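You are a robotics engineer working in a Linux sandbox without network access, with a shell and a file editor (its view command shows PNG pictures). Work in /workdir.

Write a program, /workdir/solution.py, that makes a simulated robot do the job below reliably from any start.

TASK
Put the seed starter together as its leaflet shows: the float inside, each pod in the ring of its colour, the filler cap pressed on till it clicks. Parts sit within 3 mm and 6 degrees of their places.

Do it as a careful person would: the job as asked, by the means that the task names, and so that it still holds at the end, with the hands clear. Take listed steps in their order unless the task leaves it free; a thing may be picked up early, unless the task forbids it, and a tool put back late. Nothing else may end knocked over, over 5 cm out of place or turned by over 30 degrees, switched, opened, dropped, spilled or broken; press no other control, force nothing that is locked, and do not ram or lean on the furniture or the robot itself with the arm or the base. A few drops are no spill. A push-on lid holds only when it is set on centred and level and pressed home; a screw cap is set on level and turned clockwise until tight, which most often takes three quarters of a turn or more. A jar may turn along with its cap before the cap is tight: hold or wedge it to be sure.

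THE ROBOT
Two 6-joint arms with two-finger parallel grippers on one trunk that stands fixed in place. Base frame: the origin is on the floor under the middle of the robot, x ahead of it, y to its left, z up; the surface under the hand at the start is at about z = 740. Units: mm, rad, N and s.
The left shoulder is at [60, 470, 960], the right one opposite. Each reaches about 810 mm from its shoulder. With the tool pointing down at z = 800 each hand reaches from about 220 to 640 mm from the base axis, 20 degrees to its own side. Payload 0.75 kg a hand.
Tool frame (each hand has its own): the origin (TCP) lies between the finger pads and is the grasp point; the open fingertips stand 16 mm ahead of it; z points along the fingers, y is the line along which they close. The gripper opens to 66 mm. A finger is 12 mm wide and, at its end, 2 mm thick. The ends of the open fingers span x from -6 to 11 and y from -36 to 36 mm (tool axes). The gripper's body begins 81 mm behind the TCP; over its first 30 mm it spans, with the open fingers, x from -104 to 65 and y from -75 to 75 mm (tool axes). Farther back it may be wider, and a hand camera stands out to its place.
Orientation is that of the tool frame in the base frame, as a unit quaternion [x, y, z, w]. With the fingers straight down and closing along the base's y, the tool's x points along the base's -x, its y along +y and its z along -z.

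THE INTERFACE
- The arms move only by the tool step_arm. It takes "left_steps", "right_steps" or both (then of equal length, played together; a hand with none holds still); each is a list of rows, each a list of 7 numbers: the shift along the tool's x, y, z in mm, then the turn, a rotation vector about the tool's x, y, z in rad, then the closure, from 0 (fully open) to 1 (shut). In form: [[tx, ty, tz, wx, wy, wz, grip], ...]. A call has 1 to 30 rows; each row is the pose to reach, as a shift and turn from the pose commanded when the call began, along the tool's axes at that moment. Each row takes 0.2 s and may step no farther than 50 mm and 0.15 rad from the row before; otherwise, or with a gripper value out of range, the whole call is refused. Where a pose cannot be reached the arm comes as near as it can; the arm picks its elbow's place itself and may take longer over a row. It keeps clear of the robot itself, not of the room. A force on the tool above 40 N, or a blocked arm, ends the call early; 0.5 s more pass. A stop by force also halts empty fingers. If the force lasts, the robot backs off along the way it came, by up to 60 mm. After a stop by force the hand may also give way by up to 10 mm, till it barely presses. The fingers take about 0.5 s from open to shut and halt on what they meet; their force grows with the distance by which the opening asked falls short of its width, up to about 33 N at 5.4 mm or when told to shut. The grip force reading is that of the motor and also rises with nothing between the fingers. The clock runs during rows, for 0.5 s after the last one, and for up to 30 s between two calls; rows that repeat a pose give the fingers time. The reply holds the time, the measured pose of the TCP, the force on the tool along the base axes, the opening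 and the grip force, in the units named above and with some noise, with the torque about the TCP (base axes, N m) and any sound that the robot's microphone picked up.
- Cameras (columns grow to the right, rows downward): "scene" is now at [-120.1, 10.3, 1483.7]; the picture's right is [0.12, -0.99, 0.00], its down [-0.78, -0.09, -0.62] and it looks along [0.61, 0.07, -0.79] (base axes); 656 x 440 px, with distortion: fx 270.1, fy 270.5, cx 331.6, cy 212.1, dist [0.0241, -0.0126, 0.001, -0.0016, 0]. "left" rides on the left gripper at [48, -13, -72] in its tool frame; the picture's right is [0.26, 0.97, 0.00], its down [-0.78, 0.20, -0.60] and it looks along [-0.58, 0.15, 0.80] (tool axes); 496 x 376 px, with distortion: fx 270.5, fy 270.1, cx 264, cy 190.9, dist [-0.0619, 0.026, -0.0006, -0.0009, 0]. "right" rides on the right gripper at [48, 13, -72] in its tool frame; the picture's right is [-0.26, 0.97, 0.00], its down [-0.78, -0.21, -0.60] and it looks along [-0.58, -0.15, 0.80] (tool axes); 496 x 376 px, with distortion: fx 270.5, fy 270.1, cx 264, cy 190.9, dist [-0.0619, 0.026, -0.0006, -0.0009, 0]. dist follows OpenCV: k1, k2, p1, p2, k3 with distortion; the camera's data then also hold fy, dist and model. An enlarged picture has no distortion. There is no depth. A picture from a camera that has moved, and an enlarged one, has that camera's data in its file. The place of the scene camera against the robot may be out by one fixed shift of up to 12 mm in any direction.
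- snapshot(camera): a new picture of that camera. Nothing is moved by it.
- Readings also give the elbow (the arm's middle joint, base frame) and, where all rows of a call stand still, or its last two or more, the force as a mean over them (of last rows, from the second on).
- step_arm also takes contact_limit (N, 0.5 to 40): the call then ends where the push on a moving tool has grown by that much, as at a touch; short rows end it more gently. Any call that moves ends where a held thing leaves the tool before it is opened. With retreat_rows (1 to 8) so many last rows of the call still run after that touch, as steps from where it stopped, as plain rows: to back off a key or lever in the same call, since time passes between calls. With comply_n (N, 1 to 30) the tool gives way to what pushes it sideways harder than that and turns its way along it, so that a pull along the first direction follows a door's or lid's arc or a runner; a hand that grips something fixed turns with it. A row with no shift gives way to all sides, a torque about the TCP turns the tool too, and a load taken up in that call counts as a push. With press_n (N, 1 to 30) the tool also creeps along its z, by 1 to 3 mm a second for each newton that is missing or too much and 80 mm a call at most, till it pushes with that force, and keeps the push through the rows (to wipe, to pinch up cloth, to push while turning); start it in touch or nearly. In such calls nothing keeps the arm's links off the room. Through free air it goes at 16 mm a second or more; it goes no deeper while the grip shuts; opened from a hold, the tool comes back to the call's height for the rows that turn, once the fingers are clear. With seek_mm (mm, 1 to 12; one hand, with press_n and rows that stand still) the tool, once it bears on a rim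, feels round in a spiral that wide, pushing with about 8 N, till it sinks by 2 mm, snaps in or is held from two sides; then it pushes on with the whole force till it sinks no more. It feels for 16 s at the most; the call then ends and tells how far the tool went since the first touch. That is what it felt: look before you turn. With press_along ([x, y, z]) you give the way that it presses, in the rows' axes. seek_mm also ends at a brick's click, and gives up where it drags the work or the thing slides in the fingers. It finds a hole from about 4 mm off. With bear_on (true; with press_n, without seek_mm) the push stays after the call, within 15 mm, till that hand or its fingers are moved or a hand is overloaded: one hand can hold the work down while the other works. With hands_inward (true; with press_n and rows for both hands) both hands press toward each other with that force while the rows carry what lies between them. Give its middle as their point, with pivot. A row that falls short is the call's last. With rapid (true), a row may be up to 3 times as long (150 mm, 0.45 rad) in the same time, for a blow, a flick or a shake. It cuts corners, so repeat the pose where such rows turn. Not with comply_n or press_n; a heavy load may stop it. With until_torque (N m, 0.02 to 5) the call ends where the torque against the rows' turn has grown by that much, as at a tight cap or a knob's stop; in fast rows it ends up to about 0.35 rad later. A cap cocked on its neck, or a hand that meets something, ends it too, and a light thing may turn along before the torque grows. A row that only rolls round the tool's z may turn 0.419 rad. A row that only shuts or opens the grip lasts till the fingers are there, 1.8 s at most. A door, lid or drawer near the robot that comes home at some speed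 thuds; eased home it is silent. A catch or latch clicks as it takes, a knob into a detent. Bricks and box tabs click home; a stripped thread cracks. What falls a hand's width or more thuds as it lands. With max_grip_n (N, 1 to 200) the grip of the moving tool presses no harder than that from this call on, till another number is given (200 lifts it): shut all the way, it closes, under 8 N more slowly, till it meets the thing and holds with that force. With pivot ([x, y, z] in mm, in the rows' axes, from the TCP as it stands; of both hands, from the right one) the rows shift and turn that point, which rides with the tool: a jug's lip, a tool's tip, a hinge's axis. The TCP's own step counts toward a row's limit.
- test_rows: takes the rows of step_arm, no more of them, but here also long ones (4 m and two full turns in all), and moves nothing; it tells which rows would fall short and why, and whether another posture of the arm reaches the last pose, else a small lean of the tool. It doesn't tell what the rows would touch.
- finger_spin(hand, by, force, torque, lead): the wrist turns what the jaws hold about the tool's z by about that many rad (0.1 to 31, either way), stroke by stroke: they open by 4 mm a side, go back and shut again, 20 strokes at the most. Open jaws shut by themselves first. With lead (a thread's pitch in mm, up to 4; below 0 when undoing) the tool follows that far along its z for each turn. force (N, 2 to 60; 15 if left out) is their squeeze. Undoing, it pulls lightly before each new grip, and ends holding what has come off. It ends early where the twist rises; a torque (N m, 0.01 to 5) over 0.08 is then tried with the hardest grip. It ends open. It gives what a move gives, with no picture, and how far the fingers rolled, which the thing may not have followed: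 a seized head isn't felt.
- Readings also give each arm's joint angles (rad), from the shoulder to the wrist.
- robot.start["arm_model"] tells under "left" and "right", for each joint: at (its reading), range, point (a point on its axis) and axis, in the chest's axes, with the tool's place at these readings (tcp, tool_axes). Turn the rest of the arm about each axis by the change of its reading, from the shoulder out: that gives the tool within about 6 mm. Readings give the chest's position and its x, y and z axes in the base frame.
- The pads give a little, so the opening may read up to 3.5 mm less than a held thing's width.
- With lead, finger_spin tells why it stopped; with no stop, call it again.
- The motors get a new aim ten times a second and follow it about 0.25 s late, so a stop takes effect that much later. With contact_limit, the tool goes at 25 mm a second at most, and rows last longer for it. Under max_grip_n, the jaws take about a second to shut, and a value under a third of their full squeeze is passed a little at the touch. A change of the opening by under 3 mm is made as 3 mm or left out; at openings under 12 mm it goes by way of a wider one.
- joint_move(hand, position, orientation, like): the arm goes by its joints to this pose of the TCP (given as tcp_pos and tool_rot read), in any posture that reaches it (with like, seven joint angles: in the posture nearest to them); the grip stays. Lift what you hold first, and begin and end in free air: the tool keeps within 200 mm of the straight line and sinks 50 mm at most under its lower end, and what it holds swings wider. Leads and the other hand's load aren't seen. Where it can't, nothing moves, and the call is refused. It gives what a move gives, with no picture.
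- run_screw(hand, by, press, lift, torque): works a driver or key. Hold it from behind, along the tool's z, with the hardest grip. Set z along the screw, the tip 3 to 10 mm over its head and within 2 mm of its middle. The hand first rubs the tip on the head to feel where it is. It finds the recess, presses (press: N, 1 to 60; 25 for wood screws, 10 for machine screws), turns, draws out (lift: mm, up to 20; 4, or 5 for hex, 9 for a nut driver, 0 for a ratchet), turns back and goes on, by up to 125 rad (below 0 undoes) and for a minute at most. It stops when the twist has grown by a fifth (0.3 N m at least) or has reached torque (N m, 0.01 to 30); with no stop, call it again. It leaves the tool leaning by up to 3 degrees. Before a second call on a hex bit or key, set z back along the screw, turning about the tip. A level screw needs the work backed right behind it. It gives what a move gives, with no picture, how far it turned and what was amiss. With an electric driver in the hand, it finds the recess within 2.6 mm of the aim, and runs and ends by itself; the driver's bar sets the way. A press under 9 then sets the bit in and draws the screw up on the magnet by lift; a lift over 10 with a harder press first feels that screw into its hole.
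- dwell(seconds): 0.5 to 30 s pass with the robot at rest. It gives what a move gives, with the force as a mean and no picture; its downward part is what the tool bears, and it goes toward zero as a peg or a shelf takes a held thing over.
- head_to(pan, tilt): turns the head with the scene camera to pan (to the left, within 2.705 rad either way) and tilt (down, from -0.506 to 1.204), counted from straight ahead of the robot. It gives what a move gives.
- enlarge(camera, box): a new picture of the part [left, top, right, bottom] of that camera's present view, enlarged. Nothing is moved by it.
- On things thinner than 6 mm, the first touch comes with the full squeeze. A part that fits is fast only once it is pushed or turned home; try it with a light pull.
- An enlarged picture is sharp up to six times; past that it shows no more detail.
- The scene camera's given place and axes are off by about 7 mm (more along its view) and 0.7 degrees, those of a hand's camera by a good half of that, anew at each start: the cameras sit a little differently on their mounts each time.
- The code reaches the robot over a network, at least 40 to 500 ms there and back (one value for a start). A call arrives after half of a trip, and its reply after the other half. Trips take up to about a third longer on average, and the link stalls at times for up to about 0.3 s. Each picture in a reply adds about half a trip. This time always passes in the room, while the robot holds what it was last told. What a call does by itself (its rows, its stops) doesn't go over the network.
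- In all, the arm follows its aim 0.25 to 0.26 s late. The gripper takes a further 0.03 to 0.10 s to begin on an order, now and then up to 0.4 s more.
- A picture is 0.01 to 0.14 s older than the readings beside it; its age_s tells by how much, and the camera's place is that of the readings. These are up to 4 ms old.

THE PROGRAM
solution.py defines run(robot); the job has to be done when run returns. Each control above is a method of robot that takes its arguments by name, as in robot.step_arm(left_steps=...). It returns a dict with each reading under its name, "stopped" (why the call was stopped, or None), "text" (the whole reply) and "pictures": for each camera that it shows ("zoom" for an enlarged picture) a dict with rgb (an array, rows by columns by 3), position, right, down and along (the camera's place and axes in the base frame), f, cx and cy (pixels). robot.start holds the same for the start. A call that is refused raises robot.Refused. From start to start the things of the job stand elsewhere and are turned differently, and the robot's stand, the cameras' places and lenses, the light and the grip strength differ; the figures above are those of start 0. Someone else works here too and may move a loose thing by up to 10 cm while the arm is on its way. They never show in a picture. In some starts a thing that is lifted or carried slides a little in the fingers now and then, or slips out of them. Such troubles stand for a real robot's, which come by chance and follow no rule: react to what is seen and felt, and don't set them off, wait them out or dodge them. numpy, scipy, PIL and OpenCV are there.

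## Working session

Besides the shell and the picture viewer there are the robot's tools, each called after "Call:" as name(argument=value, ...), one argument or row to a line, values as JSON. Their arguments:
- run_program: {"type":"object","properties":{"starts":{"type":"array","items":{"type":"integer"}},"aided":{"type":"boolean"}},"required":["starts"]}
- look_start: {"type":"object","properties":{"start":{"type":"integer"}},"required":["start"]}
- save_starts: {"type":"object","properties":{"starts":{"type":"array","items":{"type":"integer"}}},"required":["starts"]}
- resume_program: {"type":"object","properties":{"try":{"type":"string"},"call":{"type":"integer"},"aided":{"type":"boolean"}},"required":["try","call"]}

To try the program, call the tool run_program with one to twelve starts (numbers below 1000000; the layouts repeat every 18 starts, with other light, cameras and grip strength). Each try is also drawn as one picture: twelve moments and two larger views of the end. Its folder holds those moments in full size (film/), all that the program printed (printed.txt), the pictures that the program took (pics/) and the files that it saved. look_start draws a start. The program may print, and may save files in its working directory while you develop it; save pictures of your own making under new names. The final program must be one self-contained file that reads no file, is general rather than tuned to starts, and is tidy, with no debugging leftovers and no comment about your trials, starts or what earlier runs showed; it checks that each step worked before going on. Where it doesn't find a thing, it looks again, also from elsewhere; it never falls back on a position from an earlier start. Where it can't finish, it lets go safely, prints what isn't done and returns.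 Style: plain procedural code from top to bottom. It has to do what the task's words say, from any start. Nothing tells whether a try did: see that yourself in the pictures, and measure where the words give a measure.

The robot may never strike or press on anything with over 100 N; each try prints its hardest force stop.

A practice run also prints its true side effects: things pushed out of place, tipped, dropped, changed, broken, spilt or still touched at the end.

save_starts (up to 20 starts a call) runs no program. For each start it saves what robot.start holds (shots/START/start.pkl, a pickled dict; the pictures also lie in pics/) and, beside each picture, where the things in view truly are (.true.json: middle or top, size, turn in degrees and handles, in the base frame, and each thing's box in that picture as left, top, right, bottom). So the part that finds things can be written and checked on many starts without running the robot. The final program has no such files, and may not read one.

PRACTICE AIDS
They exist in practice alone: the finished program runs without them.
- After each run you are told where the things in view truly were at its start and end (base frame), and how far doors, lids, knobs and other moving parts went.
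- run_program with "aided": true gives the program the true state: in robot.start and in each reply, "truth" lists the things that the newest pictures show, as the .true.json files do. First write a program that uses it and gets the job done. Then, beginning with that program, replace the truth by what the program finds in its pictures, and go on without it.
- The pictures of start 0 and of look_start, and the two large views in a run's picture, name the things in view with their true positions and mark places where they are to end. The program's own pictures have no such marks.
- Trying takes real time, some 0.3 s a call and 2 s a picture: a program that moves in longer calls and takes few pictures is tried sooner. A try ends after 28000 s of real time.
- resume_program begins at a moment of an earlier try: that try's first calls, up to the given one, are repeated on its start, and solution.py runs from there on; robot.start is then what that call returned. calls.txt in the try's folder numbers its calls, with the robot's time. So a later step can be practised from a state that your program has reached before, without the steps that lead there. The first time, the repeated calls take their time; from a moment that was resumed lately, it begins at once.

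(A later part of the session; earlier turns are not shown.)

```bash
cd /workdir; grep -n "lamp" runs/02[45]*/notes.txt | grep found | cut -c1-160
```

```text
runs/024_start27/notes.txt:9:[20 13s] found lamp [634.5 348.3 739.8] [0.0 0.0 1.0] -6.43 0.94 224 0.74 False
runs/024_start41/notes.txt:9:[20 15s] found lamp [693.5 339.7 739.8] [0.0 0.0 1.0] 20.84 0.94 217 0.73 False
runs/024_start41/notes.txt:674:[640 908s] found lamp [683.9 364.1 740.0] [0.0 0.0 1.0] 20.80 0.58 135 0.44 False
runs/024_start41/notes.txt:689:[653 933s] found lamp [707.9 347.2 739.7] [0.0 0.0 1.0] 16.05 0.94 218 0.73 False
runs/024_start41/notes.txt:693:[659 933s] found lamp [715.1 321.9 740.0] [0.0 0.0 1.0] 16.14 0.57 131 0.35 False
runs/024_start41/notes.txt:697:[665 933s] found lamp [700.6 372.4 739.9] [0.0 0.0 1.0] 15.93 0.57 132 0.34 False
runs/024_start41/notes.txt:701:[671 933s] found lamp [708.0 347.1 739.8] [0.0 0.0 1.0] -164.09 0.73 169 0.47 False
runs/024_start41/notes.txt:705:[677 933s] found lamp [708.0 347.2 739.7] [0.0 0.0 1.0] 16.02 0.94 217 0.73 False
runs/024_start41/notes.txt:709:[683 933s] found lamp [715.1 321.9 740.0] [0.0 -0.0 1.0] 16.15 0.58 133 0.36 False
runs/024_start41/notes.txt:713:[689 933s] found lamp [700.6 372.3 740.0] [0.0 0.0 1.0] 15.96 0.57 132 0.34 False
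runs/024_start41/notes.txt:717:[695 933s] found lamp [708.0 347.2 739.8] [0.0 0.0 1.0] -164.09 0.73 169 0.47 False
runs/024_start41/notes.txt:721:[701 933s] found lamp [708.1 347.2 739.7] [0.0 0.0 1.0] 16.03 0.94 218 0.73 False
runs/024_start41/notes.txt:725:[707 933s] found lamp [715.1 321.9 740.0] [0.0 0.0 1.0] 16.15 0.58 133 0.36 False
runs/024_start41/notes.txt:729:[713 933s] found lamp [714.2 325.0 740.0] [0.0 0.0 1.0] -163.98 0.55 127 0.32 False
runs/024_start41/notes.txt:733:[719 933s] found lamp [700.6 372.2 740.0] [0.0 0.0 1.0] 16.00 0.57 132 0.34 False
runs/024_start41/notes.txt:737:[725 933s] found lamp [708.1 347.2 739.7] [0.0 0.0 1.0] 16.03 0.94 217 0.73 False
runs/024_start41/notes.txt:741:[731 933s] found lamp [715.1 321.9 740.0] [0.0 -0.0 1.0] 16.14 0.58 133 0.36 False
runs/024_start41/notes.txt:745:[737 933s] found lamp [708.2 347.2 739.6] [0.0 0.0 1.0] -164.22 0.73 169 0.47 False
runs/024_start41/notes.txt:749:[743 933s] found lamp [700.6 372.3 740.0] [0.0 0.0 1.0] 15.96 0.57 132 0.34 False
runs/024_start41/notes.txt:753:[749 933s] found lamp [708.0 347.2 739.7] [0.0 0.0 1.0] 16.02 0.94 216 0.72 False
runs/024_start41/notes.txt:757:[755 933s] found lamp [715.1 321.9 740.0] [0.0 0.0 1.0] 16.15 0.57 132 0.35 False
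runs/024_start41/notes.txt:761:[761 933s] found lamp [708.0 347.1 739.8] [0.0 0.0 1.0] -164.09 0.73 169 0.47 False
runs/024_start41/notes.txt:771:[770 1082s] found lamp [699.8 370.1 740.2] [0.0 0.0 1.0] 16.27 0.58 144 0.40 False
runs/024_start41/notes.txt:773:[776 1082s] found lamp [708.1 347.2 739.7] [0.0 0.0 1.0] 16.03 0.94 218 0.73 False
runs/024_start41/notes.txt:777:[782 1082s] found lamp [715.1 321.9 740.0] [0.0 0.0 1.0] 16.15 0.57 132 0.36 False
runs/024_start41/notes.txt:781:[788 1082s] found lamp [708.2 347.2 739.6] [0.0 0.0 1.0] -164.21 0.73 169 0.47 False
runs/024_start41/notes.txt:785:[794 1082s] found lamp [700.6 372.2 740.0] [0.0 0.0 1.0] 15.96 0.57 132 0.34 False
runs/024_start41/notes.txt:789:[800 1082s] found lamp [708.1 347.2 739.7] [0.0 0.0 1.0] 16.02 0.94 217 0.73 False
runs/024_start41/notes.txt:793:[806 1082s] found lamp [715.1 321.9 740.0] [0.0 0.0 1.0] 16.14 0.57 132 0.36 False
runs/024_start41/notes.txt:797:[812 1082s] found lamp [708.1 347.1 739.8] [0.0 0.0 1.0] -164.10 0.73 169 0.47 False
runs/024_start41/notes.txt:801:[818 1082s] found lamp [714.3 324.6 740.0] [0.0 0.0 1.0] -163.98 0.56 128 0.33 False
runs/024_start41/notes.txt:805:[824 1082s] found lamp [708.0 347.2 739.7] [0.0 0.0 1.0] 16.02 0.94 217 0.73 False
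runs/024_start41/notes.txt:809:[830 1082s] found lamp [715.1 321.9 740.0] [0.0 0.0 1.0] 16.14 0.57 132 0.36 False
runs/024_start42/notes.txt:9:[20 16s] found lamp [631.4 373.1 739.8] [0.0 0.0 1.0] -7.75 0.96 227 0.75 False
runs/024_start43/notes.txt:9:[20 13s] found lamp [675.1 389.5 739.8] [0.0 0.0 1.0] -24.14 0.93 214 0.71 False
runs/024_start48/notes.txt:9:[20 13s] found lamp [664.2 365.2 739.7] [0.0 0.0 1.0] 6.23 0.94 219 0.73 False
runs/024_start49/notes.txt:9:[20 15s] found lamp [642.1 372.6 739.7] [0.0 0.0 1.0] 21.28 0.93 220 0.71 False
runs/024_start50/notes.txt:9:[20 14s] found lamp [597.0 367.6 739.7] [0.0 0.0 1.0] 0.56 0.93 226 0.75 False
runs/024_start51/notes.txt:9:[20 12s] found lamp [644.3 383.1 739.8] [0.0 0.0 1.0] -21.59 0.93 218 0.72 False
runs/024_start52/notes.txt:9:[20 16s] found lamp [625.0 356.6 739.7] [0.0 0.0 1.0] 33.58 0.91 216 0.70 False
runs/024_start53/notes.txt:9:[20 16s] found lamp [572.1 402.1 739.8] [0.0 0.0 1.0] -12.71 0.93 222 0.73 False
runs/024_start54/notes.txt:9:[20 12s] found lamp [616.9 367.8 739.8] [0.0 0.0 1.0] 1.40 0.96 231 0.75 False
runs/024_start55/notes.txt:9:[20 12s] found lamp [542.5 325.7 739.7] [0.0 0.0 1.0] 1.36 0.95 238 0.75 False
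runs/025_start27/notes.txt:9:[20 13s] found lamp [634.4 348.5 739.8] [0.0 0.0 1.0] -6.44 0.93 222 0.73 False
runs/025_start41/notes.txt:9:[20 14s] found lamp [693.5 339.7 739.8] [0.0 0.0 1.0] 20.86 0.94 216 0.73 False
runs/025_start51/notes.txt:9:[20 12s] found lamp [644.8 383.1 739.8] [0.0 0.0 1.0] -21.62 0.92 217 0.72 False
runs/025_start53/notes.txt:9:[20 16s] found lamp [572.5 402.3 739.8] [0.0 0.0 1.0] -12.73 0.94 225 0.74 False
runs/025_start56/notes.txt:9:[20 12s] found lamp [645.3 381.0 739.8] [0.0 0.0 1.0] -13.02 0.93 218 0.74 False
runs/025_start57/notes.txt:9:[20 12s] found lamp [628.1 350.0 739.6] [0.0 0.0 1.0] 10.79 0.96 228 0.76 False
runs/025_start58/notes.txt:9:[20 13s] found lamp [661.7 382.9 739.8] [0.0 0.0 1.0] -17.87 0.94 217 0.74 False
runs/025_start58/notes.txt:636:[611 796s] found lamp [747.4 336.7 739.8] [0.0 0.0 1.0] -15.39 0.92 208 0.72 False
runs/025_start59/notes.txt:9:[20 15s] found lamp [693.2 337.3 739.6] [0.0 0.0 1.0] 20.82 0.95 218 0.74 False
runs/025_start60/notes.txt:9:[20 14s] found lamp [619.4 382.9 739.8] [0.0 0.0 1.0] -6.86 0.96 228 0.76 False
runs/025_start61/notes.txt:9:[20 18s] found lamp [678.8 388.0 739.8] [0.0 0.0 1.0] -24.16 0.93 214 0.74 False
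runs/025_start62/notes.txt:9:[20 14s] found lamp [642.9 378.8 739.6] [0.0 0.0 1.0] 11.14 0.96 223 0.73 False
runs/025_start63/notes.txt:9:[20 15s] found lamp [646.4 359.0 739.7] [0.0 0.0 1.0] -6.27 0.93 222 0.73 False
```

```bash
cd /workdir; awk -F'[][ ]' '$2>=416 && $2<=660' runs/025_start61/notes.txt | grep -v settle | cut -c1-230 | head -150; cat dev/show.py; ls runs/025_start61/film
```

```text
[416 682s] state 416
[416 682s] ===== dome
[416 682s] plan dome [356.9 -206.3 740.0] [269.3 122.3 836.8] 6.99 right 0 30.00
[416 682s] travel right [368.4 -237.4 815.0] height 815.02 spare 0 (187 36)
[418 694s] locate 1 [2.3 0.6] [0.7 -0.5 0.3 0.0 -0.1 0.1] 0.79 619
[418 694s] look_at dome [0.3 0.1 -0.3 0.1 0.0 0.1] [0.4 -0.2 0.0 0.0 -0.0 0.0] ((0.98 140) (0.73 462))
[420 696s] locate 1 [1.9 0.6] [-0.5 0.2 -0.5 -0.2 0.3 -0.2] 0.96 348
[420 696s] look_at dome [0.1 -0.1 0.0 -0.0 0.0 0.0] [0.1 -0.2 0.1 -0.2 0.0 -0.0] ((0.99 182) (0.91 163))
[422 699s] locate 1 [1.5 0.5] [0.2 -0.2 0.3 0.2 -0.1 0.2] 0.94 316
[422 699s] look_at dome [0.3 -0.1 -0.3 0.1 -0.0 0.1] [0.3 -0.1 -0.3 -0.0 -0.0 -0.0] ((0.98 219) (0.85 92))
[424 704s] shut dome 41.20 8.50
[426 707s] travel right [268.4 118.9 902.8] height 918.69 spare 0 (36 25)
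[429 713s] locate 1 [2.2 0.6] [0.3 -0.7 -0.2 0.3 0.3 0.3] 0.89 302
[429 713s]   slides (137)
[429 713s] observe [-0.6 0.2 -0.1 -0.0 -0.2 -0.1] [0.0 0.0 -0.0 0.0 -0.1 -0.0] [-0.4 0.4 -0.2 -0.0 -0.1 0.0] ((0.95 162) (0.00 0) (0.89 63) (0.84 341) (0.62 116) (0.92 263) (0.98 74) (0.95 12))
[433 718s] locate 1 [1.8 0.6] [0.2 0.3 0.9 0.1 -0.1 -0.0] 0.87 254
[433 718s]   slides (142)
[433 718s] observe [0.1 0.2 -0.1 -0.0 0.1 -0.1] [0.0 0.0 -0.0 0.0 -0.0 0.0] [0.1 0.1 0.0 0.0 0.1 -0.0] ((0.94 162) (0.00 0) (0.87 67) (0.82 304) (0.67 115) (0.90 221) (0.93 28) (0.00 0))
[433 718s] lined [0.2 0.4 0.1 0.2 0.4 -0.1]
[434 722s] enter (0.96 0.70 0.31) [1.3 1.1 2.6]
[435 724s] down (0.33 0.40 0.16) [-1.6 -5.7 4.6]
[437 724s] locate 1 [1.2 0.4] [-0.3 -0.2 0.0 -0.1 0.0 -0.1] 0.85 250
[437 724s]   slides (116)
[437 724s] observe [-0.1 0.1 -0.3 -0.1 -0.1 0.1] [-0.0 0.0 -0.0 0.1 0.1 -0.0] [-0.0 -0.3 0.1 0.0 -0.0 -0.0] ((0.83 147) (0.00 0) (0.75 56) (0.79 290) (0.77 143) (0.93 197) (0.94 31) (0.00 0))
[437 724s] seen 0.70 0.13 0.94
[442 730s] locate 1 [2.2 0.6] [0.1 -0.4 -0.7 0.2 0.1 -0.3] 0.90 513
[442 730s] observe [-0.2 0.0 -0.1 -0.1 -0.2 -0.2] [0.2 0.7 -0.3 1.0 -1.9 -0.1] [-0.4 0.4 0.0 0.0 -0.1 0.0] ((0.91 115) (0.86 54) (0.75 126) (0.83 354) (0.74 176) (0.94 214) (0.96 23) (0.94 16))
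[442 730s] left 0.71 -0.29 2.17 [0.4 0.6 -0.3 1.0 -1.9 -0.1]
[442 730s] travel right [475.2 -472.0 1044.7] height 907.21 spare 0 (32 186)
[449 738s] state 449
[449 738s] ===== dome
[449 738s] plan dome [441.6 -200.1 740.0] [354.9 58.1 836.2] 7.96 right 0 25.00
[449 738s] travel right [446.5 -227.0 817.7] height 817.72 spare 0 (188 36)
[451 749s] locate 1 [2.3 0.6] [0.2 -0.0 -0.1 0.1 -0.3 -0.1] 0.80 627
[451 749s] look_at dome [-0.2 -0.2 0.1 0.0 -0.1 -0.1] [-0.2 -0.3 -0.0 0.0 0.0 0.0] ((0.96 138) (0.74 466))
[453 751s] locate 1 [1.8 0.6] [0.3 -0.2 -0.1 -0.2 -0.0 0.2] 0.83 479
[453 751s] look_at dome [-0.0 -0.0 0.0 -0.0 0.0 0.0] [-0.0 -0.1 0.1 -0.0 -0.0 0.0] ((1.00 179) (0.77 300))
[456 755s] locate 1 [1.6 0.5] [-0.1 0.6 -0.1 0.0 -0.1 -0.1] 0.95 395
[456 755s] look_at dome [-0.1 0.0 -0.0 0.0 -0.1 -0.1] [-0.1 0.1 -0.1 -0.0 0.0 -0.0] ((0.96 215) (0.88 162))
[458 760s] shut dome 42.40 8.50
[460 762s] travel right [354.9 57.9 903.2] height 920.79 spare 0 (35 25)
[463 768s] locate 1 [2.2 0.6] [-0.4 -0.1 0.1 0.1 -0.0 -0.1] 0.80 425
[463 768s]   slides (135)
[463 768s] observe [0.4 0.2 -0.0 -0.1 0.2 0.1] [-0.1 0.0 0.0 0.1 0.2 -0.0] [1.4 1.3 -0.2 -0.3 0.3 0.0] ((0.91 157) (0.00 0) (0.79 128) (0.91 523) (0.79 128) (0.90 754) (0.99 71) (0.98 41))
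[468 775s] locate 1 [1.9 0.6] [0.0 -0.2 -0.2 0.1 -0.1 -0.1] 0.85 429
[468 775s]   slides (137)
[468 775s] observe [0.0 -0.0 -0.1 0.0 0.0 0.1] [0.0 -0.0 -0.0 -0.0 -0.1 -0.0] [-0.1 -0.1 0.0 0.1 -0.1 -0.0] ((0.90 153) (0.00 0) (0.67 110) (0.82 530) (0.79 126) (0.88 706) (0.97 29) (0.90 9))
[468 775s] lined [-0.2 0.9 2.1 0.5 0.7 0.1]
[469 778s] enter (1.41 1.24 0.06) [-0.1 1.3 1.5]
[470 780s] down (1.30 -0.26 0.16) [-4.0 -7.9 3.8]
[472 780s] locate 1 [1.3 0.4] [-0.1 0.1 0.0 0.1 -0.1 0.0] 0.81 388
[472 780s]   slides (123)
[472 780s] observe [-0.1 0.1 -0.0 -0.1 0.0 -0.0] [0.0 -0.0 0.0 -0.1 -0.1 -0.0] [0.7 0.2 0.1 -0.1 0.3 -0.0] ((0.84 143) (0.00 0) (0.67 98) (0.80 516) (0.75 115) (0.89 702) (0.62 16) (0.00 0))
[472 780s] seen 2.02 -0.27 0.84
[477 786s] locate 1 [2.2 0.6] [0.6 -0.7 0.2 0.1 0.1 0.1] 0.82 656
[477 786s] observe [0.3 0.0 -0.2 0.0 0.3 0.2] [-0.4 0.3 -0.7 0.1 -2.1 0.4] [0.1 1.2 0.5 -0.4 0.1 0.0] ((0.69 107) (0.70 64) (0.79 146) (0.86 608) (0.77 219) (0.89 727) (1.00 23) (0.90 19))
[477 786s] left 1.04 -1.33 2.21 [-0.6 -0.8 -1.3 0.5 -2.1 0.4]
[477 786s] travel right [477.0 -472.5 1045.0] height 912.63 spare 0 (34 185)
[484 794s] state 484
[484 794s] ===== dome
[484 794s] plan dome [513.7 -346.8 739.9] [271.2 56.7 836.6] 8.65 right 0 20.00
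[484 794s] travel right [497.8 -333.0 819.8] height 819.78 spare 0 (186 36)
[486 804s] locate 1 [2.2 0.6] [-0.3 -0.0 0.2 0.0 -0.2 0.0] 1.00 254
[486 804s] look_at dome [0.0 -0.1 0.0 0.0 0.0 0.0] [-0.1 0.0 0.3 0.1 -0.1 -0.0] ((0.99 141) (1.00 114))
[488 806s] locate 1 [1.9 0.6] [-0.1 0.1 -0.4 -0.0 -0.1 0.1] 0.98 258
[488 806s] look_at dome [-0.1 -0.0 0.2 0.1 0.1 0.0] [-0.2 0.0 0.3 0.0 -0.1 0.0] ((0.96 169) (1.00 87))
[491 810s] locate 1 [1.6 0.5] [0.0 0.3 0.1 -0.1 -0.1 -0.1] 0.96 267
[491 810s] look_at dome [-0.0 -0.1 0.2 0.0 0.1 0.0] [0.0 -0.0 0.2 0.1 -0.1 0.0] ((0.92 189) (1.00 76))
[494 816s] shut dome 42.10 8.80
[496 819s] travel right [271.2 56.9 902.8] height 920.12 spare 0 (35 25)
[499 826s] locate 1 [2.2 0.6] [-0.1 -0.3 0.7 0.2 -0.0 0.1] 0.86 527
[499 826s]   slides (119)
[499 826s] observe [0.2 0.6 -0.2 -0.4 0.1 -0.1] [0.0 -0.1 -0.0 -0.4 -0.0 -0.0] [0.2 0.3 -0.1 0.0 0.1 -0.0] ((0.85 130) (0.00 0) (0.77 145) (0.85 396) (0.73 174) (0.94 345) (1.00 69) (1.00 6))
[503 831s] locate 1 [2.1 0.6] [-0.3 -0.1 -0.2 0.4 -0.1 -0.2] 0.86 506
[503 831s]   slides (116)
[503 831s] observe [-0.0 0.1 -0.4 -0.1 -0.1 0.0] [-0.0 0.0 -0.0 0.1 0.1 -0.0] [-0.1 -0.1 -0.0 0.1 -0.1 0.0] ((0.84 135) (0.00 0) (0.82 149) (0.83 348) (0.66 184) (0.93 263) (0.97 28) (0.00 0))
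[503 831s] lined [0.1 0.0 1.1 0.4 -0.5 0.0]
[504 834s] enter (0.96 0.37 0.12) [0.4 0.1 3.5]
[505 836s] down (1.07 -0.65 0.39) [1.5 3.8 7.3]
[507 836s] locate 1 [1.3 0.4] [-0.0 -0.3 0.1 0.0 0.1 -0.0] 0.81 460
[507 836s]   slides (144)
[507 836s] observe [0.0 0.1 -0.0 -0.1 0.1 -0.0] [-0.0 0.0 -0.0 0.1 0.1 -0.0] [-0.1 1.1 -0.0 -0.4 -0.1 0.0] ((0.90 153) (0.00 0) (0.78 128) (0.78 314) (0.68 212) (0.92 214) (0.83 25) (0.00 0))
[507 836s] seen 0.80 -0.13 2.12
[512 843s] locate 1 [2.2 0.6] [0.1 -0.4 0.7 -0.1 -0.1 0.1] 0.85 807
[512 843s] observe [0.2 0.2 -0.2 -0.2 0.2 0.1] [0.7 -0.1 -0.2 -0.2 -3.3 0.3] [1.2 1.1 0.2 -0.4 0.4 -0.0] ((0.71 111) (0.69 32) (0.86 162) (0.82 378) (0.74 309) (0.93 291) (0.95 21) (0.54 7))
[512 843s] left 1.33 -0.61 3.80 [-0.5 -1.2 -0.6 0.1 -3.8 0.2]
[512 843s] travel right [476.1 -471.6 1045.8] height 909.52 spare 0 (32 186)
[519 850s] state 519
[519 850s] ===== dome
[519 850s] plan dome [502.8 -260.9 740.0] [358.0 -7.5 836.3] 8.77 right 0 20.00
[519 850s] travel right [483.0 -253.6 819.9] height 819.88 spare 0 (186 36)
[521 860s] locate 1 [2.2 0.6] [-0.4 0.2 0.4 -0.1 -0.3 -0.0] 1.00 280
[521 860s] look_at dome [0.1 0.2 -0.2 -0.1 -0.1 -0.1] [-0.2 0.4 0.3 0.1 -0.0 -0.0] ((0.99 142) (0.99 136))
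[523 863s] locate 1 [1.9 0.6] [0.1 0.0 0.1 0.1 -0.1 -0.0] 0.99 297
[523 863s] look_at dome [-0.0 -0.0 0.1 0.0 0.1 -0.0] [-0.0 0.0 0.2 0.2 0.0 0.0] ((0.99 178) (0.97 117))
[525 865s] locate 1 [1.6 0.5] [-0.2 -0.3 -0.2 -0.2 -0.0 -0.0] 0.97 310
[525 865s] look_at dome [-0.4 -0.4 0.3 0.2 -0.0 0.2] [-0.2 -0.6 -0.0 -0.0 -0.1 -0.0] ((0.95 201) (0.96 101))
[527 870s] shut dome 41.20 8.90
[529 872s] travel right [357.6 -7.7 903.5] height 887.94 spare -1.14 (33 25)
[532 876s] locate 1 [2.2 0.6] [-0.1 -0.5 0.6 0.0 0.0 -0.0] 0.85 375
[532 876s]   slides (131)
[532 876s] observe [-0.4 0.3 0.2 -0.2 -0.1 -0.0] [-0.0 0.0 0.0 0.2 0.2 -0.0] [-0.3 0.5 0.0 -0.2 -0.0 0.0] ((0.94 161) (0.00 0) (0.92 88) (0.90 479) (0.67 123) (0.80 740) (0.96 68) (0.00 0))
[536 881s] locate 1 [2.0 0.6] [-0.0 -0.4 -0.1 -0.1 -0.1 -0.0] 0.81 281
[536 881s]   slides (141)
[536 881s] observe [-0.2 0.2 0.1 -0.2 -0.1 -0.1] [0.0 -0.0 0.0 -0.1 -0.1 0.0] [-0.1 0.4 -0.1 -0.1 -0.2 0.0] ((0.94 159) (0.00 0) (0.95 99) (0.86 488) (0.72 106) (0.81 728) (0.94 25) (0.00 0))
[536 881s] lined [-0.2 0.6 0.7 0.4 0.1 0.1]
[537 886s] enter (0.75 -2.43 0.17) [-1.0 -1.9 0.1]
[538 887s] down (2.47 -3.73 0.93) [-3.2 -6.1 0.3]
[539 887s] assembly [4.1 2.5 -0.0 -0.0 0.0 0.5] 0.32 0.76 3.03 True
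[540 887s] locate 1 [1.4 0.5] [-0.0 -0.1 0.1 0.3 0.2 0.1] 0.77 179
[540 887s]   slides (24 80 82)
[540 887s] observe [0.1 0.1 0.1 -0.2 0.2 -0.2] [0.3 -0.1 -0.0 -0.1 -0.8 -0.0] [0.5 1.5 0.1 -0.5 0.3 -0.0] ((0.88 144) (0.00 0) (0.84 75) (0.84 504) (0.84 51) (0.75 626) (0.50 6) (0.00 0))
[540 887s] seen 3.65 0.88 2.20
[541 895s] down (2.41 -1.55 0.76) [-3.7 -6.8 7.3]
[542 895s] assembly [-0.3 0.0 0.0 -0.0 -0.0 -0.1] 0.79 0.80 1.01 False
[543 895s] locate 1 [1.3 0.4] [-0.0 0.1 -0.0 0.0 -0.2 -0.1] 0.82 182
[543 895s]   slides (128)
[543 895s] observe [-0.0 -0.1 0.0 -0.1 0.3 0.1] [-0.1 -0.0 0.1 -0.0 0.1 0.0] [-0.8 -0.0 -0.1 0.0 -0.3 0.0] ((0.88 134) (0.00 0) (0.88 76) (0.86 527) (0.85 50) (0.74 631) (1.00 5) (0.00 0))
[543 895s] seen 2.81 0.23 3.89
[547 902s] assembly [0.1 -0.1 0.0 -0.0 -0.0 0.0] 0.78 0.77 1.00 False
[548 902s] locate 1 [2.2 0.6] [0.3 0.6 -0.1 0.1 -0.4 0.2] 0.82 544
[548 902s] observe [0.0 -0.0 0.2 -0.0 0.3 0.0] [-0.8 -1.2 -0.8 0.1 2.5 0.0] [1.1 -0.7 0.0 0.3 0.4 -0.0] ((0.83 116) (0.00 0) (0.81 171) (0.86 537) (0.77 114) (0.73 659) (1.00 20) (0.00 0))
[548 902s] left 2.23 -0.74 2.20 [-2.2 -0.6 -0.7 -0.1 2.2 -0.0]
[548 902s] travel right [475.8 -471.5 1046.4] height 906.48 spare 0 (28 186)
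[555 910s] state 555
[555 910s] ===== dome
[555 910s] plan dome [512.5 -169.0 739.9] [277.0 -7.0 837.4] 9.19 right 0 10.00
[555 910s] travel right [506.0 -174.8 822.4] height 822.43 spare 0 (189 36)
[557 920s] locate 1 [2.2 0.6] [0.8 0.3 0.3 0.3 -0.1 0.4] 0.99 182
[557 920s] look_at dome [0.5 0.4 -0.0 0.2 0.1 -0.1] [0.4 0.3 0.3 -0.0 -0.2 0.0] ((0.96 128) (1.00 52))
[559 923s] locate 1 [1.9 0.6] [-0.7 0.1 -0.2 -0.2 -0.3 0.0] 0.99 221
[559 923s] look_at dome [0.2 0.1 0.0 0.1 -0.1 -0.1] [0.1 0.0 0.1 -0.1 0.0 -0.0] ((0.97 174) (1.00 44))
[561 926s] locate 1 [1.6 0.5] [-0.2 -0.1 0.4 -0.0 -0.1 -0.0] 0.99 245
[561 926s] look_at dome [0.2 0.0 0.1 -0.0 0.1 -0.0] [0.2 -0.0 0.1 -0.1 -0.1 -0.0] ((0.96 210) (1.00 31))
[562 929s] shut dome 42.40 8.90
[564 932s] travel right [279.2 -4.3 905.3] height 916.18 spare -2.25 (31 25)
[567 936s] locate 1 [2.2 0.6] [-0.3 0.1 -0.2 -0.1 -0.3 -0.1] 0.81 551
[567 936s]   slides (114)
[567 936s] observe [-0.3 0.0 1.0 -0.3 0.2 -0.3] [-0.2 -0.0 0.0 -0.4 0.9 -0.0] [0.3 1.0 0.0 -0.4 0.0 0.0] ((0.83 133) (0.00 0) (0.79 132) (0.83 451) (0.73 177) (0.72 410) (1.00 57) (1.00 13))
[570 941s] assembly [0.1 0.1 0.0 -0.0 0.0 -0.0] 0.77 0.77 1.01 False
[571 941s] locate 1 [2.2 0.6] [0.1 -0.4 -0.5 0.2 -0.0 0.2] 0.84 623
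[571 941s]   slides (107)
[571 941s] observe [0.2 -0.1 0.1 -0.2 0.2 -0.0] [-0.1 0.0 -0.0 0.2 0.4 -0.0] [0.0 -0.1 -0.1 0.1 -0.0 -0.0] ((0.82 134) (0.00 0) (0.79 146) (0.87 440) (0.64 233) (0.67 293) (1.00 25) (0.00 0))
[571 941s] lined [0.5 0.2 -0.2 -1.3 -2.1 -0.1]
[572 946s] enter (0.90 0.53 0.43) [0.2 0.3 4.5]
[573 947s] down (0.54 -0.27 0.43) [-0.1 -0.8 4.2]
[574 947s] assembly [-0.0 -0.1 0.0 -0.0 0.0 0.0] 0.76 0.76 1.00 False
[575 947s] locate 1 [1.5 0.5] [-0.1 -0.3 -0.0 0.2 -0.2 0.2] 0.82 581
[575 947s]   slides (129)
[575 947s] observe [0.4 0.3 -0.2 -0.1 0.2 0.2] [0.1 -0.0 -0.0 -0.0 -0.5 0.0] [0.1 0.6 0.0 -0.2 0.1 -0.0] ((0.88 148) (0.00 0) (0.72 105) (0.85 422) (0.67 247) (0.72 286) (0.90 26) (0.00 0))
# show.py run call [call...]  (call = one less than the number in the notes)
exec(open('/workdir/dev/lib.py').read())
run=sys.argv[1];ims=[];raw='raw' in sys.argv
for c in [a for a in sys.argv[2:] if a!='raw']:
    v,items=kept(run,int(c));im=draw(v,[] if raw else items,scale=2)
    im=cv2.resize(im,(800,int(800*im.shape[0]/im.shape[1])),interpolation=cv2.INTER_AREA)
    cv2.putText(im,c,(5,25),0,0.8,(0,255,255),2);ims.append(im)
sheet(ims,2 if len(ims)<5 else 3,width=1800)
00_0s.png
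01_42s.png
02_83s.png
03_128s.png
04_182s.png
05_253s.png
06_392s.png
07_545s.png
08_713s.png
09_836s.png
10_978s.png
11_1119s.png
```

```bash
cd /workdir; python3 dev/show.py 025_start61 530 534 535 538 539 546 raw
```

```text
(no output)
```

View /workdir/pics/a.png

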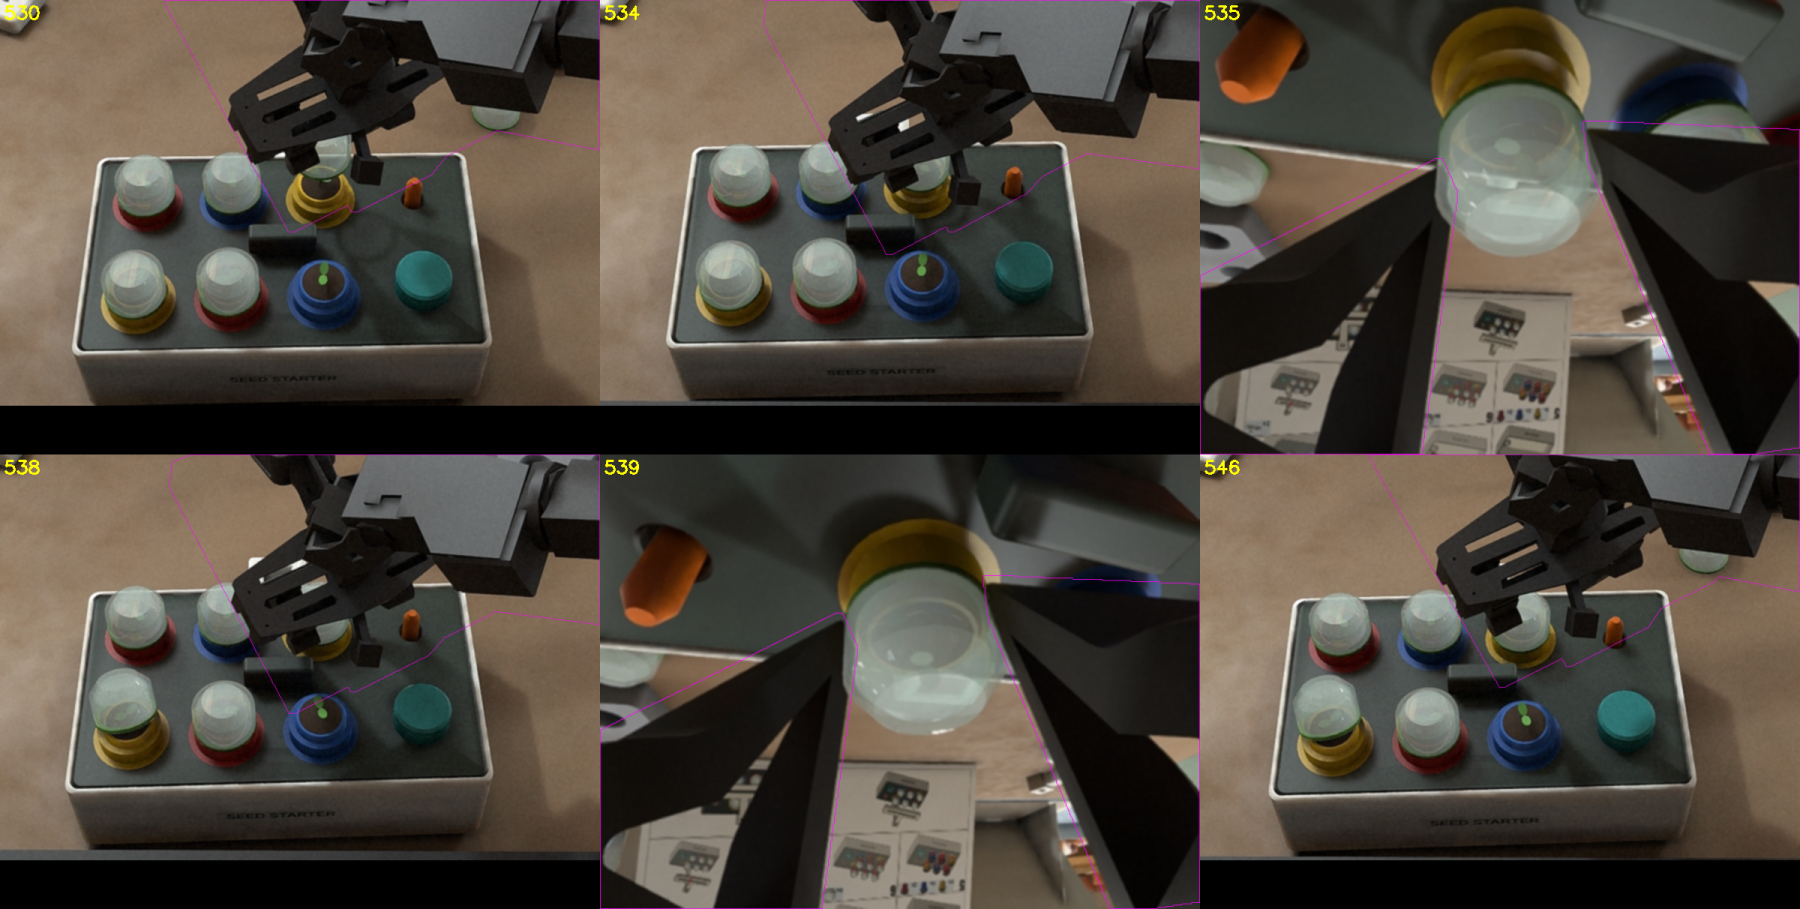

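```bash
cd /workdir; awk -F'[][ ]' '$2>=548 && $2<=612' runs/025_start63/notes.txt | cut -c1-230 | head -70; echo; grep -h "assembly.*True" runs/02[2345]*/notes.txt | wc -l; for f in runs/02[2345]*/notes.txt; do awk -v f=$f '/=====/{k=$NF} /assembly.*True/{ if (k=="dome"||k=="pod") print f, k, $0}' $f; done | cut -c6-150 | head -80
```

```text
[548 808s] assembly [-0.1 -0.1 0.0 0.0 -0.0 0.0] 0.79 0.79 1.01 False
[549 808s] locate 1 [2.2 0.6] [-0.1 0.4 -0.2 -0.3 -0.1 -0.1] 0.88 436
[549 808s]   slides (133)
[549 808s] observe [-0.3 -0.2 -0.1 0.1 -0.3 0.0] [-0.0 -0.0 0.0 -0.1 0.0 -0.0] [-0.1 -0.3 -0.2 0.0 -0.1 0.0] ((0.96 142) (0.00 0) (0.90 102) (0.93 494) (0.74 197) (0.72 691) (0.98 76) (0.00 0))
[551 812s]   settle [-0.7 1.5 1.6 0.1 -0.1 0.1]
[552 814s]   settle [1.0 -0.3 2.3 -0.2 -0.4 -0.3]
[553 814s]   settle [1.5 -1.0 5.1 -0.1 -0.5 -0.6]
[554 816s]   settle [0.5 2.3 3.7 0.4 -0.3 0.1]
[555 817s]   settle [-1.6 1.0 -2.5 -0.3 0.3 0.4]
[556 818s]   settle [0.5 0.1 -1.9 -0.5 -0.3 0.1]
[557 818s] assembly [-0.0 0.1 0.0 0.0 0.0 -0.0] 0.77 0.77 1.00 False
[558 818s] locate 1 [2.0 0.6] [0.2 0.1 0.3 0.1 0.0 0.0] 0.90 339
[558 818s]   slides (137)
[558 818s] observe [-0.1 0.1 -0.3 0.1 -0.5 -0.1] [-0.0 0.0 0.0 0.1 0.1 0.0] [-0.1 -0.0 -0.1 0.0 -0.1 0.0] ((0.95 142) (0.00 0) (0.94 104) (0.87 541) (0.80 169) (0.73 686) (0.97 35) (0.00 0))
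[558 818s] lined [0.2 -0.4 -2.0 -1.9 0.1 0.2]
[559 822s] enter (0.69 0.30 0.31) [-4.7 -6.9 0.6]
[560 823s] down (1.02 -1.10 0.42) [-1.8 -5.4 3.7]
[561 823s] assembly [-0.1 -0.4 0.0 0.0 -0.0 -0.1] 0.77 0.79 1.03 False
[562 823s] locate 1 [1.6 0.5] [-0.0 0.2 0.1 0.1 0.4 -0.1] 0.89 261
[562 823s]   slides (133)
[562 823s] observe [0.1 -0.2 -0.3 -0.1 -0.1 0.1] [-0.0 -0.0 0.0 -0.0 0.1 0.0] [0.1 0.4 -0.0 -0.1 -0.1 -0.0] ((0.95 138) (0.00 0) (0.92 92) (0.90 551) (0.66 97) (0.73 656) (0.93 26) (0.00 0))
[562 823s] seen 1.03 0.56 1.33
[566 830s] assembly [0.1 -0.1 -0.0 0.0 -0.0 0.0] 0.79 0.79 1.00 False
[567 830s] locate 1 [2.2 0.6] [0.0 -0.3 0.4 -0.1 0.4 0.1] 0.85 553
[567 830s] observe [0.1 -0.0 0.0 0.0 0.1 0.0] [-0.2 0.4 0.1 1.6 1.8 -0.1] [0.8 1.4 0.1 -0.6 0.2 -0.0] ((0.82 101) (0.00 0) (0.87 175) (0.89 548) (0.62 137) (0.74 701) (0.77 17) (0.00 0))
[567 830s] left 1.50 -0.04 2.65 [-1.1 -1.0 -0.0 2.2 1.5 -0.1]
[567 830s] travel right [471.6 -469.1 1045.4] height 909.50 spare 0 (32 174)
[574 836s] lost from its seat dome 0.22 0.92
[574 836s] fallen? ([357.6 60.3 837.4] 0.83 37 0.62)
[574 836s] found dome [357.6 60.3 837.4] [0.1 -0.0 1.0] -2.41 0.83 37 0.30 True
[574 836s] state 574
[574 836s] ===== dome
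[575 836s] attitude dome [359.5 60.2 835.3] [0.1 -0.0 1.0] 0.74 184
[575 836s] plan dome [359.5 60.2 835.3] [363.2 63.5 835.9] 9.15 left 0 10.00
[575 836s] travel left [365.0 67.3 917.8] height 917.85 spare 0 (266 33)
[577 856s] locate 1 [2.4 0.7] [0.8 1.0 -0.8 -0.3 0.4 -0.0] 0.89 824
[577 856s] attitude dome [360.9 60.9 836.5] [-0.0 0.0 1.0] 0.87 130
[577 856s] look_at dome [0.1 -0.0 -0.2 -0.1 0.1 -0.0] [1.6 0.4 0.7 -3.8 -5.5 1.1] ((0.99 129) (0.85 667))
[579 859s] locate 1 [2.4 0.6] [-0.3 0.4 0.2 0.1 -0.5 0.1] 0.85 784
[579 859s] attitude dome [360.9 60.5 836.0] [-0.0 0.0 1.0] 0.87 177
[579 859s] look_at dome [-0.1 -0.1 0.1 0.1 -0.1 0.0] [-0.2 -0.2 0.0 0.6 -0.4 -1.1] ((0.92 160) (0.78 562))
[579 859s]   settle [-0.8 0.1 0.8 0.2 0.1 -0.9]
[581 861s] locate 1 [1.6 0.5] [-0.1 -0.6 -0.6 0.1 0.0 -0.0] 0.85 632
[581 861s] attitude dome [360.9 60.3 835.9] [-0.0 0.0 1.0] 0.85 208
[581 861s] look_at dome [0.0 0.0 0.1 0.0 0.1 0.0] [0.1 -0.0 -0.1 0.4 -0.3 -1.7] ((0.90 178) (0.77 405))
[581 861s]   settle [1.5 -0.1 -0.6 0.2 -0.6 -1.7]
[582 864s]   settle [0.1 -0.7 1.5 -0.1 0.1 0.1]
[583 865s]   settle [0.4 1.5 1.2 0.4 0.1 0.2]
[584 866s]   settle [-0.8 0.7 1.3 0.2 0.4 0.2]
[585 868s] shut dome 42.50 8.40
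[587 870s] travel left [363.2 61.6 901.1] height 891.52 spare 0 (15 25)
[589 872s] assembly [-0.0 -0.0 0.0 0.0 -0.0 -0.0] 0.78 0.78 1.00 False
[590 872s] locate 1 [2.3 0.6] [-0.4 0.4 0.3 -0.2 0.1 -0.2] 0.79 509
[590 872s]   slides (115)
[590 872s] observe [-0.0 -0.5 0.4 0.3 0.1 0.1] [0.0 -0.1 -0.2 0.1 -0.4 0.0] [-3.5 -2.8 -0.1 0.8 -1.1 0.0] ((0.79 122) (0.71 26) (0.85 232) (0.90 558) (0.60 160) (0.77 739) (0.81 48) (0.93 71))
[592 878s]   settle [1.3 0.9 0.4 0.1 -0.0 0.4]
[593 879s]   settle [0.2 -0.2 1.7 -0.1 0.2 -0.1]
[595 879s] locate 1 [1.9 0.6] [0.1 0.1 -0.1 -0.0 0.0 0.1] 0.83 472
[595 879s]   slides (114)
[595 879s] observe [-0.0 -0.0 0.1 0.1 0.1 0.0] [-0.0 0.1 -0.2 1.2 -0.6 -0.0] [0.0 -0.1 -0.2 0.0 0.0 -0.0] ((0.77 123) (0.70 23) (0.88 198) (0.88 578) (0.66 191) (0.75 697) (0.70 18) (0.95 20))
[595 879s] lined [0.2 -0.6 1.5 -1.6 0.8 -0.2]
[596 882s] enter (0.35 0.69 0.13) [0.3 -1.3 2.7]
[597 883s] down (0.39 0.59 0.20) [-4.2 5.5 3.8]
[598 883s] assembly [0.1 0.0 0.0 -0.0 -0.0 -0.0] 0.79 0.79 1.00 False
[599 883s] locate 1 [1.4 0.5] [0.2 -0.2 -0.4 -0.1 -0.0 -0.0] 0.82 459
[599 883s]   slides (119)
[599 883s] observe [-0.1 -0.0 0.2 0.1 0.0 -0.0] [-0.1 0.2 -0.2 1.2 -0.3 -0.0] [-0.3 -1.1 -0.2 0.1 -0.0 -0.0] ((0.83 134) (0.71 25) (0.86 177) (0.90 589) (0.70 218) (0.74 681) (0.76 22) (0.21 3))
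[599 883s] seen 1.25 0.49 0.64
[604 891s] locate 1 [2.3 0.6] [0.9 0.8 1.0 -0.1 -0.1 0.1] 0.87 787
[604 891s] observe [0.2 0.1 0.3 0.1 0.3 0.0] [0.5 1.2 -0.6 1.0 -0.2 0.0] [0.9 0.1 0.8 -0.0 0.7 -0.0] ((0.78 111) (0.72 82) (0.86 259) (0.88 684) (0.73 285) (0.76 753) (1.00 20) (0.54 13))

234
022_start31/notes.txt pod [213 276s] assembly [-0.4 -1.5 -0.0 0.0 0.0 0.2] 0.56 0.71 True
022_start31/notes.txt pod [344 445s] assembly [-0.8 -0.8 0.0 -0.0 -0.0 -0.2] 0.87 0.93 True
022_start31/notes.txt pod [370 482s] assembly [-0.6 -0.6 0.0 -0.0 -0.0 0.1] 0.90 0.95 True
022_start32/notes.txt pod [254 293s] assembly [-0.6 -0.8 -0.1 0.0 0.0 -0.3] 0.85 0.88 True
022_start32/notes.txt pod [404 464s] assembly [-0.2 -0.8 -0.0 -0.0 -0.0 -0.1] 0.89 0.94 True
022_start33/notes.txt pod [229 353s] assembly [-0.5 -1.8 -0.0 -0.0 0.0 -0.0] 0.53 0.76 True
022_start33/notes.txt pod [388 605s] assembly [-0.4 -0.7 0.0 -0.0 -0.0 0.1] 0.89 0.95 True
022_start34/notes.txt pod [206 252s] assembly [-1.1 -1.6 -0.1 0.0 0.0 0.1] 0.53 0.69 True
022_start34/notes.txt pod [211 257s] assembly [1.4 -0.2 0.0 0.0 -0.0 0.0] 0.68 0.85 True
022_start34/notes.txt pod [339 409s] assembly [-0.3 -0.9 -0.0 -0.0 -0.0 -0.2] 0.90 0.95 True
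022_start34/notes.txt pod [412 506s] assembly [1.6 2.3 0.0 0.0 -0.0 -0.6] 0.29 0.83 True
022_start35/notes.txt pod [233 315s] assembly [-0.7 -1.6 -0.0 0.0 0.0 0.1] 0.65 0.78 True
022_start35/notes.txt pod [269 363s] assembly [-0.8 -1.3 0.0 0.0 -0.0 0.5] 0.87 0.94 True
022_start35/notes.txt pod [396 536s] assembly [-1.4 -1.6 0.0 0.0 -0.0 0.3] 0.34 0.95 True
022_start35/notes.txt pod [401 541s] assembly [-0.5 -1.1 0.0 -0.0 -0.0 0.1] 0.84 0.94 True
022_start35/notes.txt dome [485 661s] assembly [-0.6 -1.0 -0.0 -0.0 -0.0 0.5] 0.63 0.92 True
022_start36/notes.txt pod [206 345s] assembly [-1.4 -1.9 -0.0 0.0 0.0 -0.0] 0.53 0.68 True
022_start36/notes.txt pod [270 454s] assembly [-0.6 -1.0 -0.0 0.0 -0.0 0.0] 0.80 0.94 True
022_start36/notes.txt pod [301 504s] assembly [-0.6 -0.7 -0.0 0.0 -0.0 0.2] 0.90 0.97 True
022_start36/notes.txt pod [340 566s] assembly [-1.1 -1.2 -0.0 0.0 0.0 -0.3] 0.61 0.91 True
022_start37/notes.txt pod [244 286s] assembly [-1.3 -0.5 -0.0 -0.0 -0.0 0.6] 0.50 1.00 True
022_start37/notes.txt pod [301 354s] assembly [-0.3 -0.5 -0.0 -0.0 0.0 0.2] 0.90 0.95 True
022_start37/notes.txt pod [354 411s] assembly [-0.8 -0.6 0.0 0.0 -0.0 -0.2] 0.88 0.94 True
022_start38/notes.txt pod [252 369s] assembly [-0.4 -1.8 -0.0 -0.0 0.0 -0.0] 0.56 0.81 True
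022_start38/notes.txt pod [411 610s] assembly [-0.7 -0.7 0.0 0.0 -0.0 0.1] 0.86 0.94 True
022_start39/notes.txt pod [215 298s] assembly [1.2 1.0 -0.0 -0.0 -0.0 -0.1] 0.54 0.63 True
022_start39/notes.txt pod [285 396s] assembly [-0.3 -1.6 -0.1 -0.0 -0.0 -0.0] 0.61 0.71 True
022_start41/notes.txt pod [416 578s] assembly [-1.0 -2.0 -0.1 -0.0 0.0 0.2] 0.50 0.65 True
022_start41/notes.txt pod [452 630s] assembly [-0.9 -0.6 0.0 -0.0 -0.0 0.6] 0.82 0.89 True
022_start41/notes.txt pod [547 767s] assembly [-0.8 -0.8 0.0 0.0 -0.0 -0.2] 0.81 0.92 True
022_start42/notes.txt pod [209 318s] assembly [0.4 -1.2 -0.0 -0.0 0.0 -0.2] 0.68 0.78 True
022_start42/notes.txt pod [240 366s] assembly [-0.1 0.1 -0.0 0.0 0.0 0.5] 0.73 0.84 True
022_start42/notes.txt pod [267 410s] assembly [-0.8 1.1 -0.0 -0.0 0.0 0.1] 0.55 0.64 True
022_start42/notes.txt pod [272 417s] assembly [1.0 0.3 -0.0 -0.0 0.0 -0.5] 0.54 0.75 True
022_start42/notes.txt pod [366 556s] assembly [3.7 0.8 -0.0 -0.0 -0.0 1.0] 0.49 0.74 True
022_start42/notes.txt pod [374 563s] assembly [1.0 2.9 -0.0 0.0 -0.0 -0.1] 0.36 0.93 True
022_start42/notes.txt dome [474 721s] assembly [2.0 0.2 0.0 -0.0 -0.0 -0.2] 0.55 0.75 True
023_start43/notes.txt dome [488 623s] assembly [-3.2 -4.1 -0.0 -0.0 -0.0 -1.1] 0.21 0.75 4.14 True
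023_start43/notes.txt dome [596 761s] assembly [-6.0 -1.2 -0.0 0.0 -0.0 -0.1] 0.08 0.14 1.96 True
023_start43/notes.txt dome [1102 1468s] assembly [10.4 11.8 -0.0 -0.0 -0.0 -3.7] 0.14 0.54 6.55 True
023_start43/notes.txt dome [1110 1477s] assembly [8.4 11.8 -0.0 -0.0 -0.0 -2.7] 0.14 0.43 5.18 True
023_start43/notes.txt dome [1118 1486s] assembly [7.3 14.5 0.0 0.0 0.0 -1.2] 0.16 0.36 3.30 True
023_start43/notes.txt dome [1126 1495s] assembly [0.9 7.4 -0.0 0.0 0.0 -0.4] 0.20 0.27 1.70 True
023_start43/notes.txt dome [1134 1503s] assembly [7.3 3.7 0.0 -0.0 -0.0 -0.3] 0.04 0.07 1.84 True
023_start43/notes.txt dome [1155 1533s] assembly [-3.1 -4.4 0.0 -0.1 0.0 1.1] 0.25 0.83 4.04 True
023_start43/notes.txt dome [1158 1539s] assembly [-2.4 -6.9 0.0 -0.0 0.0 0.9] 0.22 0.81 4.77 True
023_start43/notes.txt dome [1164 1548s] assembly [-4.6 -7.3 0.0 -0.0 0.0 1.6] 0.22 0.81 4.49 True
023_start43/notes.txt dome [1201 1602s] assembly [-3.1 -1.1 0.0 -0.0 0.0 -1.3] 0.33 0.66 2.15 True
023_start43/notes.txt dome [1204 1610s] assembly [-1.0 -4.4 -0.0 -0.0 0.0 0.4] 0.35 0.76 2.42 True
023_start43/notes.txt dome [1216 1622s] assembly [4.4 -16.2 0.0 0.0 -0.0 -0.4] 0.08 0.67 15.55 True
023_start43/notes.txt dome [1240 1653s] assembly [-3.4 -3.5 -0.0 0.0 -0.0 -0.7] 0.20 0.65 4.03 True
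023_start43/notes.txt dome [1246 1658s] assembly [-3.6 -4.1 -0.0 -0.0 0.0 -0.9] 0.22 0.77 4.16 True
023_start43/notes.txt dome [1252 1663s] assembly [-4.0 -3.9 -0.0 0.0 -0.0 -1.2] 0.21 0.75 4.19 True
023_start43/notes.txt dome [1259 1670s] assembly [-3.4 -2.6 0.0 -0.0 -0.0 -1.1] 0.25 0.75 3.41 True
023_start43/notes.txt dome [1264 1674s] assembly [-3.6 -2.1 -0.0 -0.0 0.0 -0.8] 0.23 0.68 3.19 True
023_start43/notes.txt dome [1404 1841s] assembly [-1.6 -2.2 -0.0 0.0 0.0 -0.5] 0.33 0.58 1.91 True
023_start43/notes.txt dome [1434 1881s] assembly [-1.2 -1.7 -0.0 0.0 0.0 0.2] 0.40 0.73 1.97 True
023_start43/notes.txt dome [1463 1914s] assembly [-2.3 -3.2 -0.1 -0.0 0.0 -0.7] 0.28 0.75 3.00 True
023_start43/notes.txt dome [1509 1966s] assembly [2.5 2.2 -0.0 -0.0 0.0 0.4] 0.29 0.88 3.51 True
023_start45/notes.txt pod [406 638s] assembly [-0.4 -2.0 0.0 0.0 0.0 0.4] 0.51 0.90 1.87 True
024_start27/notes.txt pod [251 316s] assembly [0.1 -2.4 0.0 0.0 -0.0 0.2] 0.60 0.69 1.13 True
024_start27/notes.txt pod [375 468s] assembly [-3.5 -0.4 0.0 0.0 -0.0 0.8] 0.42 0.78 1.90 True
024_start27/notes.txt dome [551 729s] assembly [-1.5 -3.1 0.1 0.1 -0.0 -0.1] 0.36 0.66 2.09 True
024_start43/notes.txt pod [395 488s] assembly [1.0 4.0 -0.0 0.0 0.0 0.4] 0.33 0.90 3.14 True
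024_start48/notes.txt pod [308 355s] assembly [0.6 -1.8 0.0 -0.0 -0.0 0.3] 0.46 0.84 2.11 True
024_start48/notes.txt pod [374 429s] assembly [-0.4 -1.4 -0.0 -0.0 0.0 0.2] 0.54 0.91 1.75 True
024_start50/notes.txt pod [406 580s] assembly [1.3 3.1 0.0 -0.0 -0.0 -0.2] 0.53 0.90 1.72 True
024_start50/notes.txt pod [414 588s] assembly [1.3 0.3 -0.0 0.0 0.0 -0.6] 0.67 0.90 1.36 True
024_start51/notes.txt pod [802 1108s] assembly [3.5 -1.8 0.2 0.0 0.0 0.0] 0.56 0.82 1.64 True
024_start51/notes.txt pod [810 1115s] assembly [-3.5 0.9 -0.0 0.0 -0.0 0.1] 0.38 0.87 2.43 True
024_start51/notes.txt pod [898 1216s] assembly [-0.5 -2.6 -0.1 0.0 0.0 -0.4] 0.41 0.84 2.16 True
024_start51/notes.txt pod [930 1253s] assembly [0.9 2.3 -0.1 -0.0 0.0 -0.2] 0.31 0.67 2.57 True
024_start51/notes.txt pod [938 1259s] assembly [-0.7 -0.2 0.0 0.0 -0.1 -0.3] 0.79 0.85 1.07 True
024_start52/notes.txt pod [287 422s] assembly [0.4 -2.4 0.0 -0.0 0.0 0.4] 0.37 0.81 2.31 True
024_start52/notes.txt pod [404 587s] assembly [2.7 3.9 -0.1 -0.0 0.0 -1.8] 0.24 0.72 4.10 True
024_start53/notes.txt pod [308 485s] assembly [1.8 2.4 0.1 -0.1 0.0 -0.2] 0.22 0.67 4.96 True
024_start53/notes.txt pod [343 539s] assembly [1.5 1.8 -0.0 -0.1 -0.0 0.3] 0.31 0.83 2.93 True
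025_start27/notes.txt pod [247 307s] assembly [3.9 0.3 0.0 -0.0 0.0 0.1] 0.41 0.93 3.26 True
025_start27/notes.txt pod [255 314s] assembly [-3.3 -1.6 -0.0 0.0 0.0 0.1] 0.32 0.89 2.86 True
025_start27/notes.txt pod [407 511s] assembly [-0.9 -1.3 0.1 0.0 0.0 0.2] 0.52 0.84 1.69 True
```

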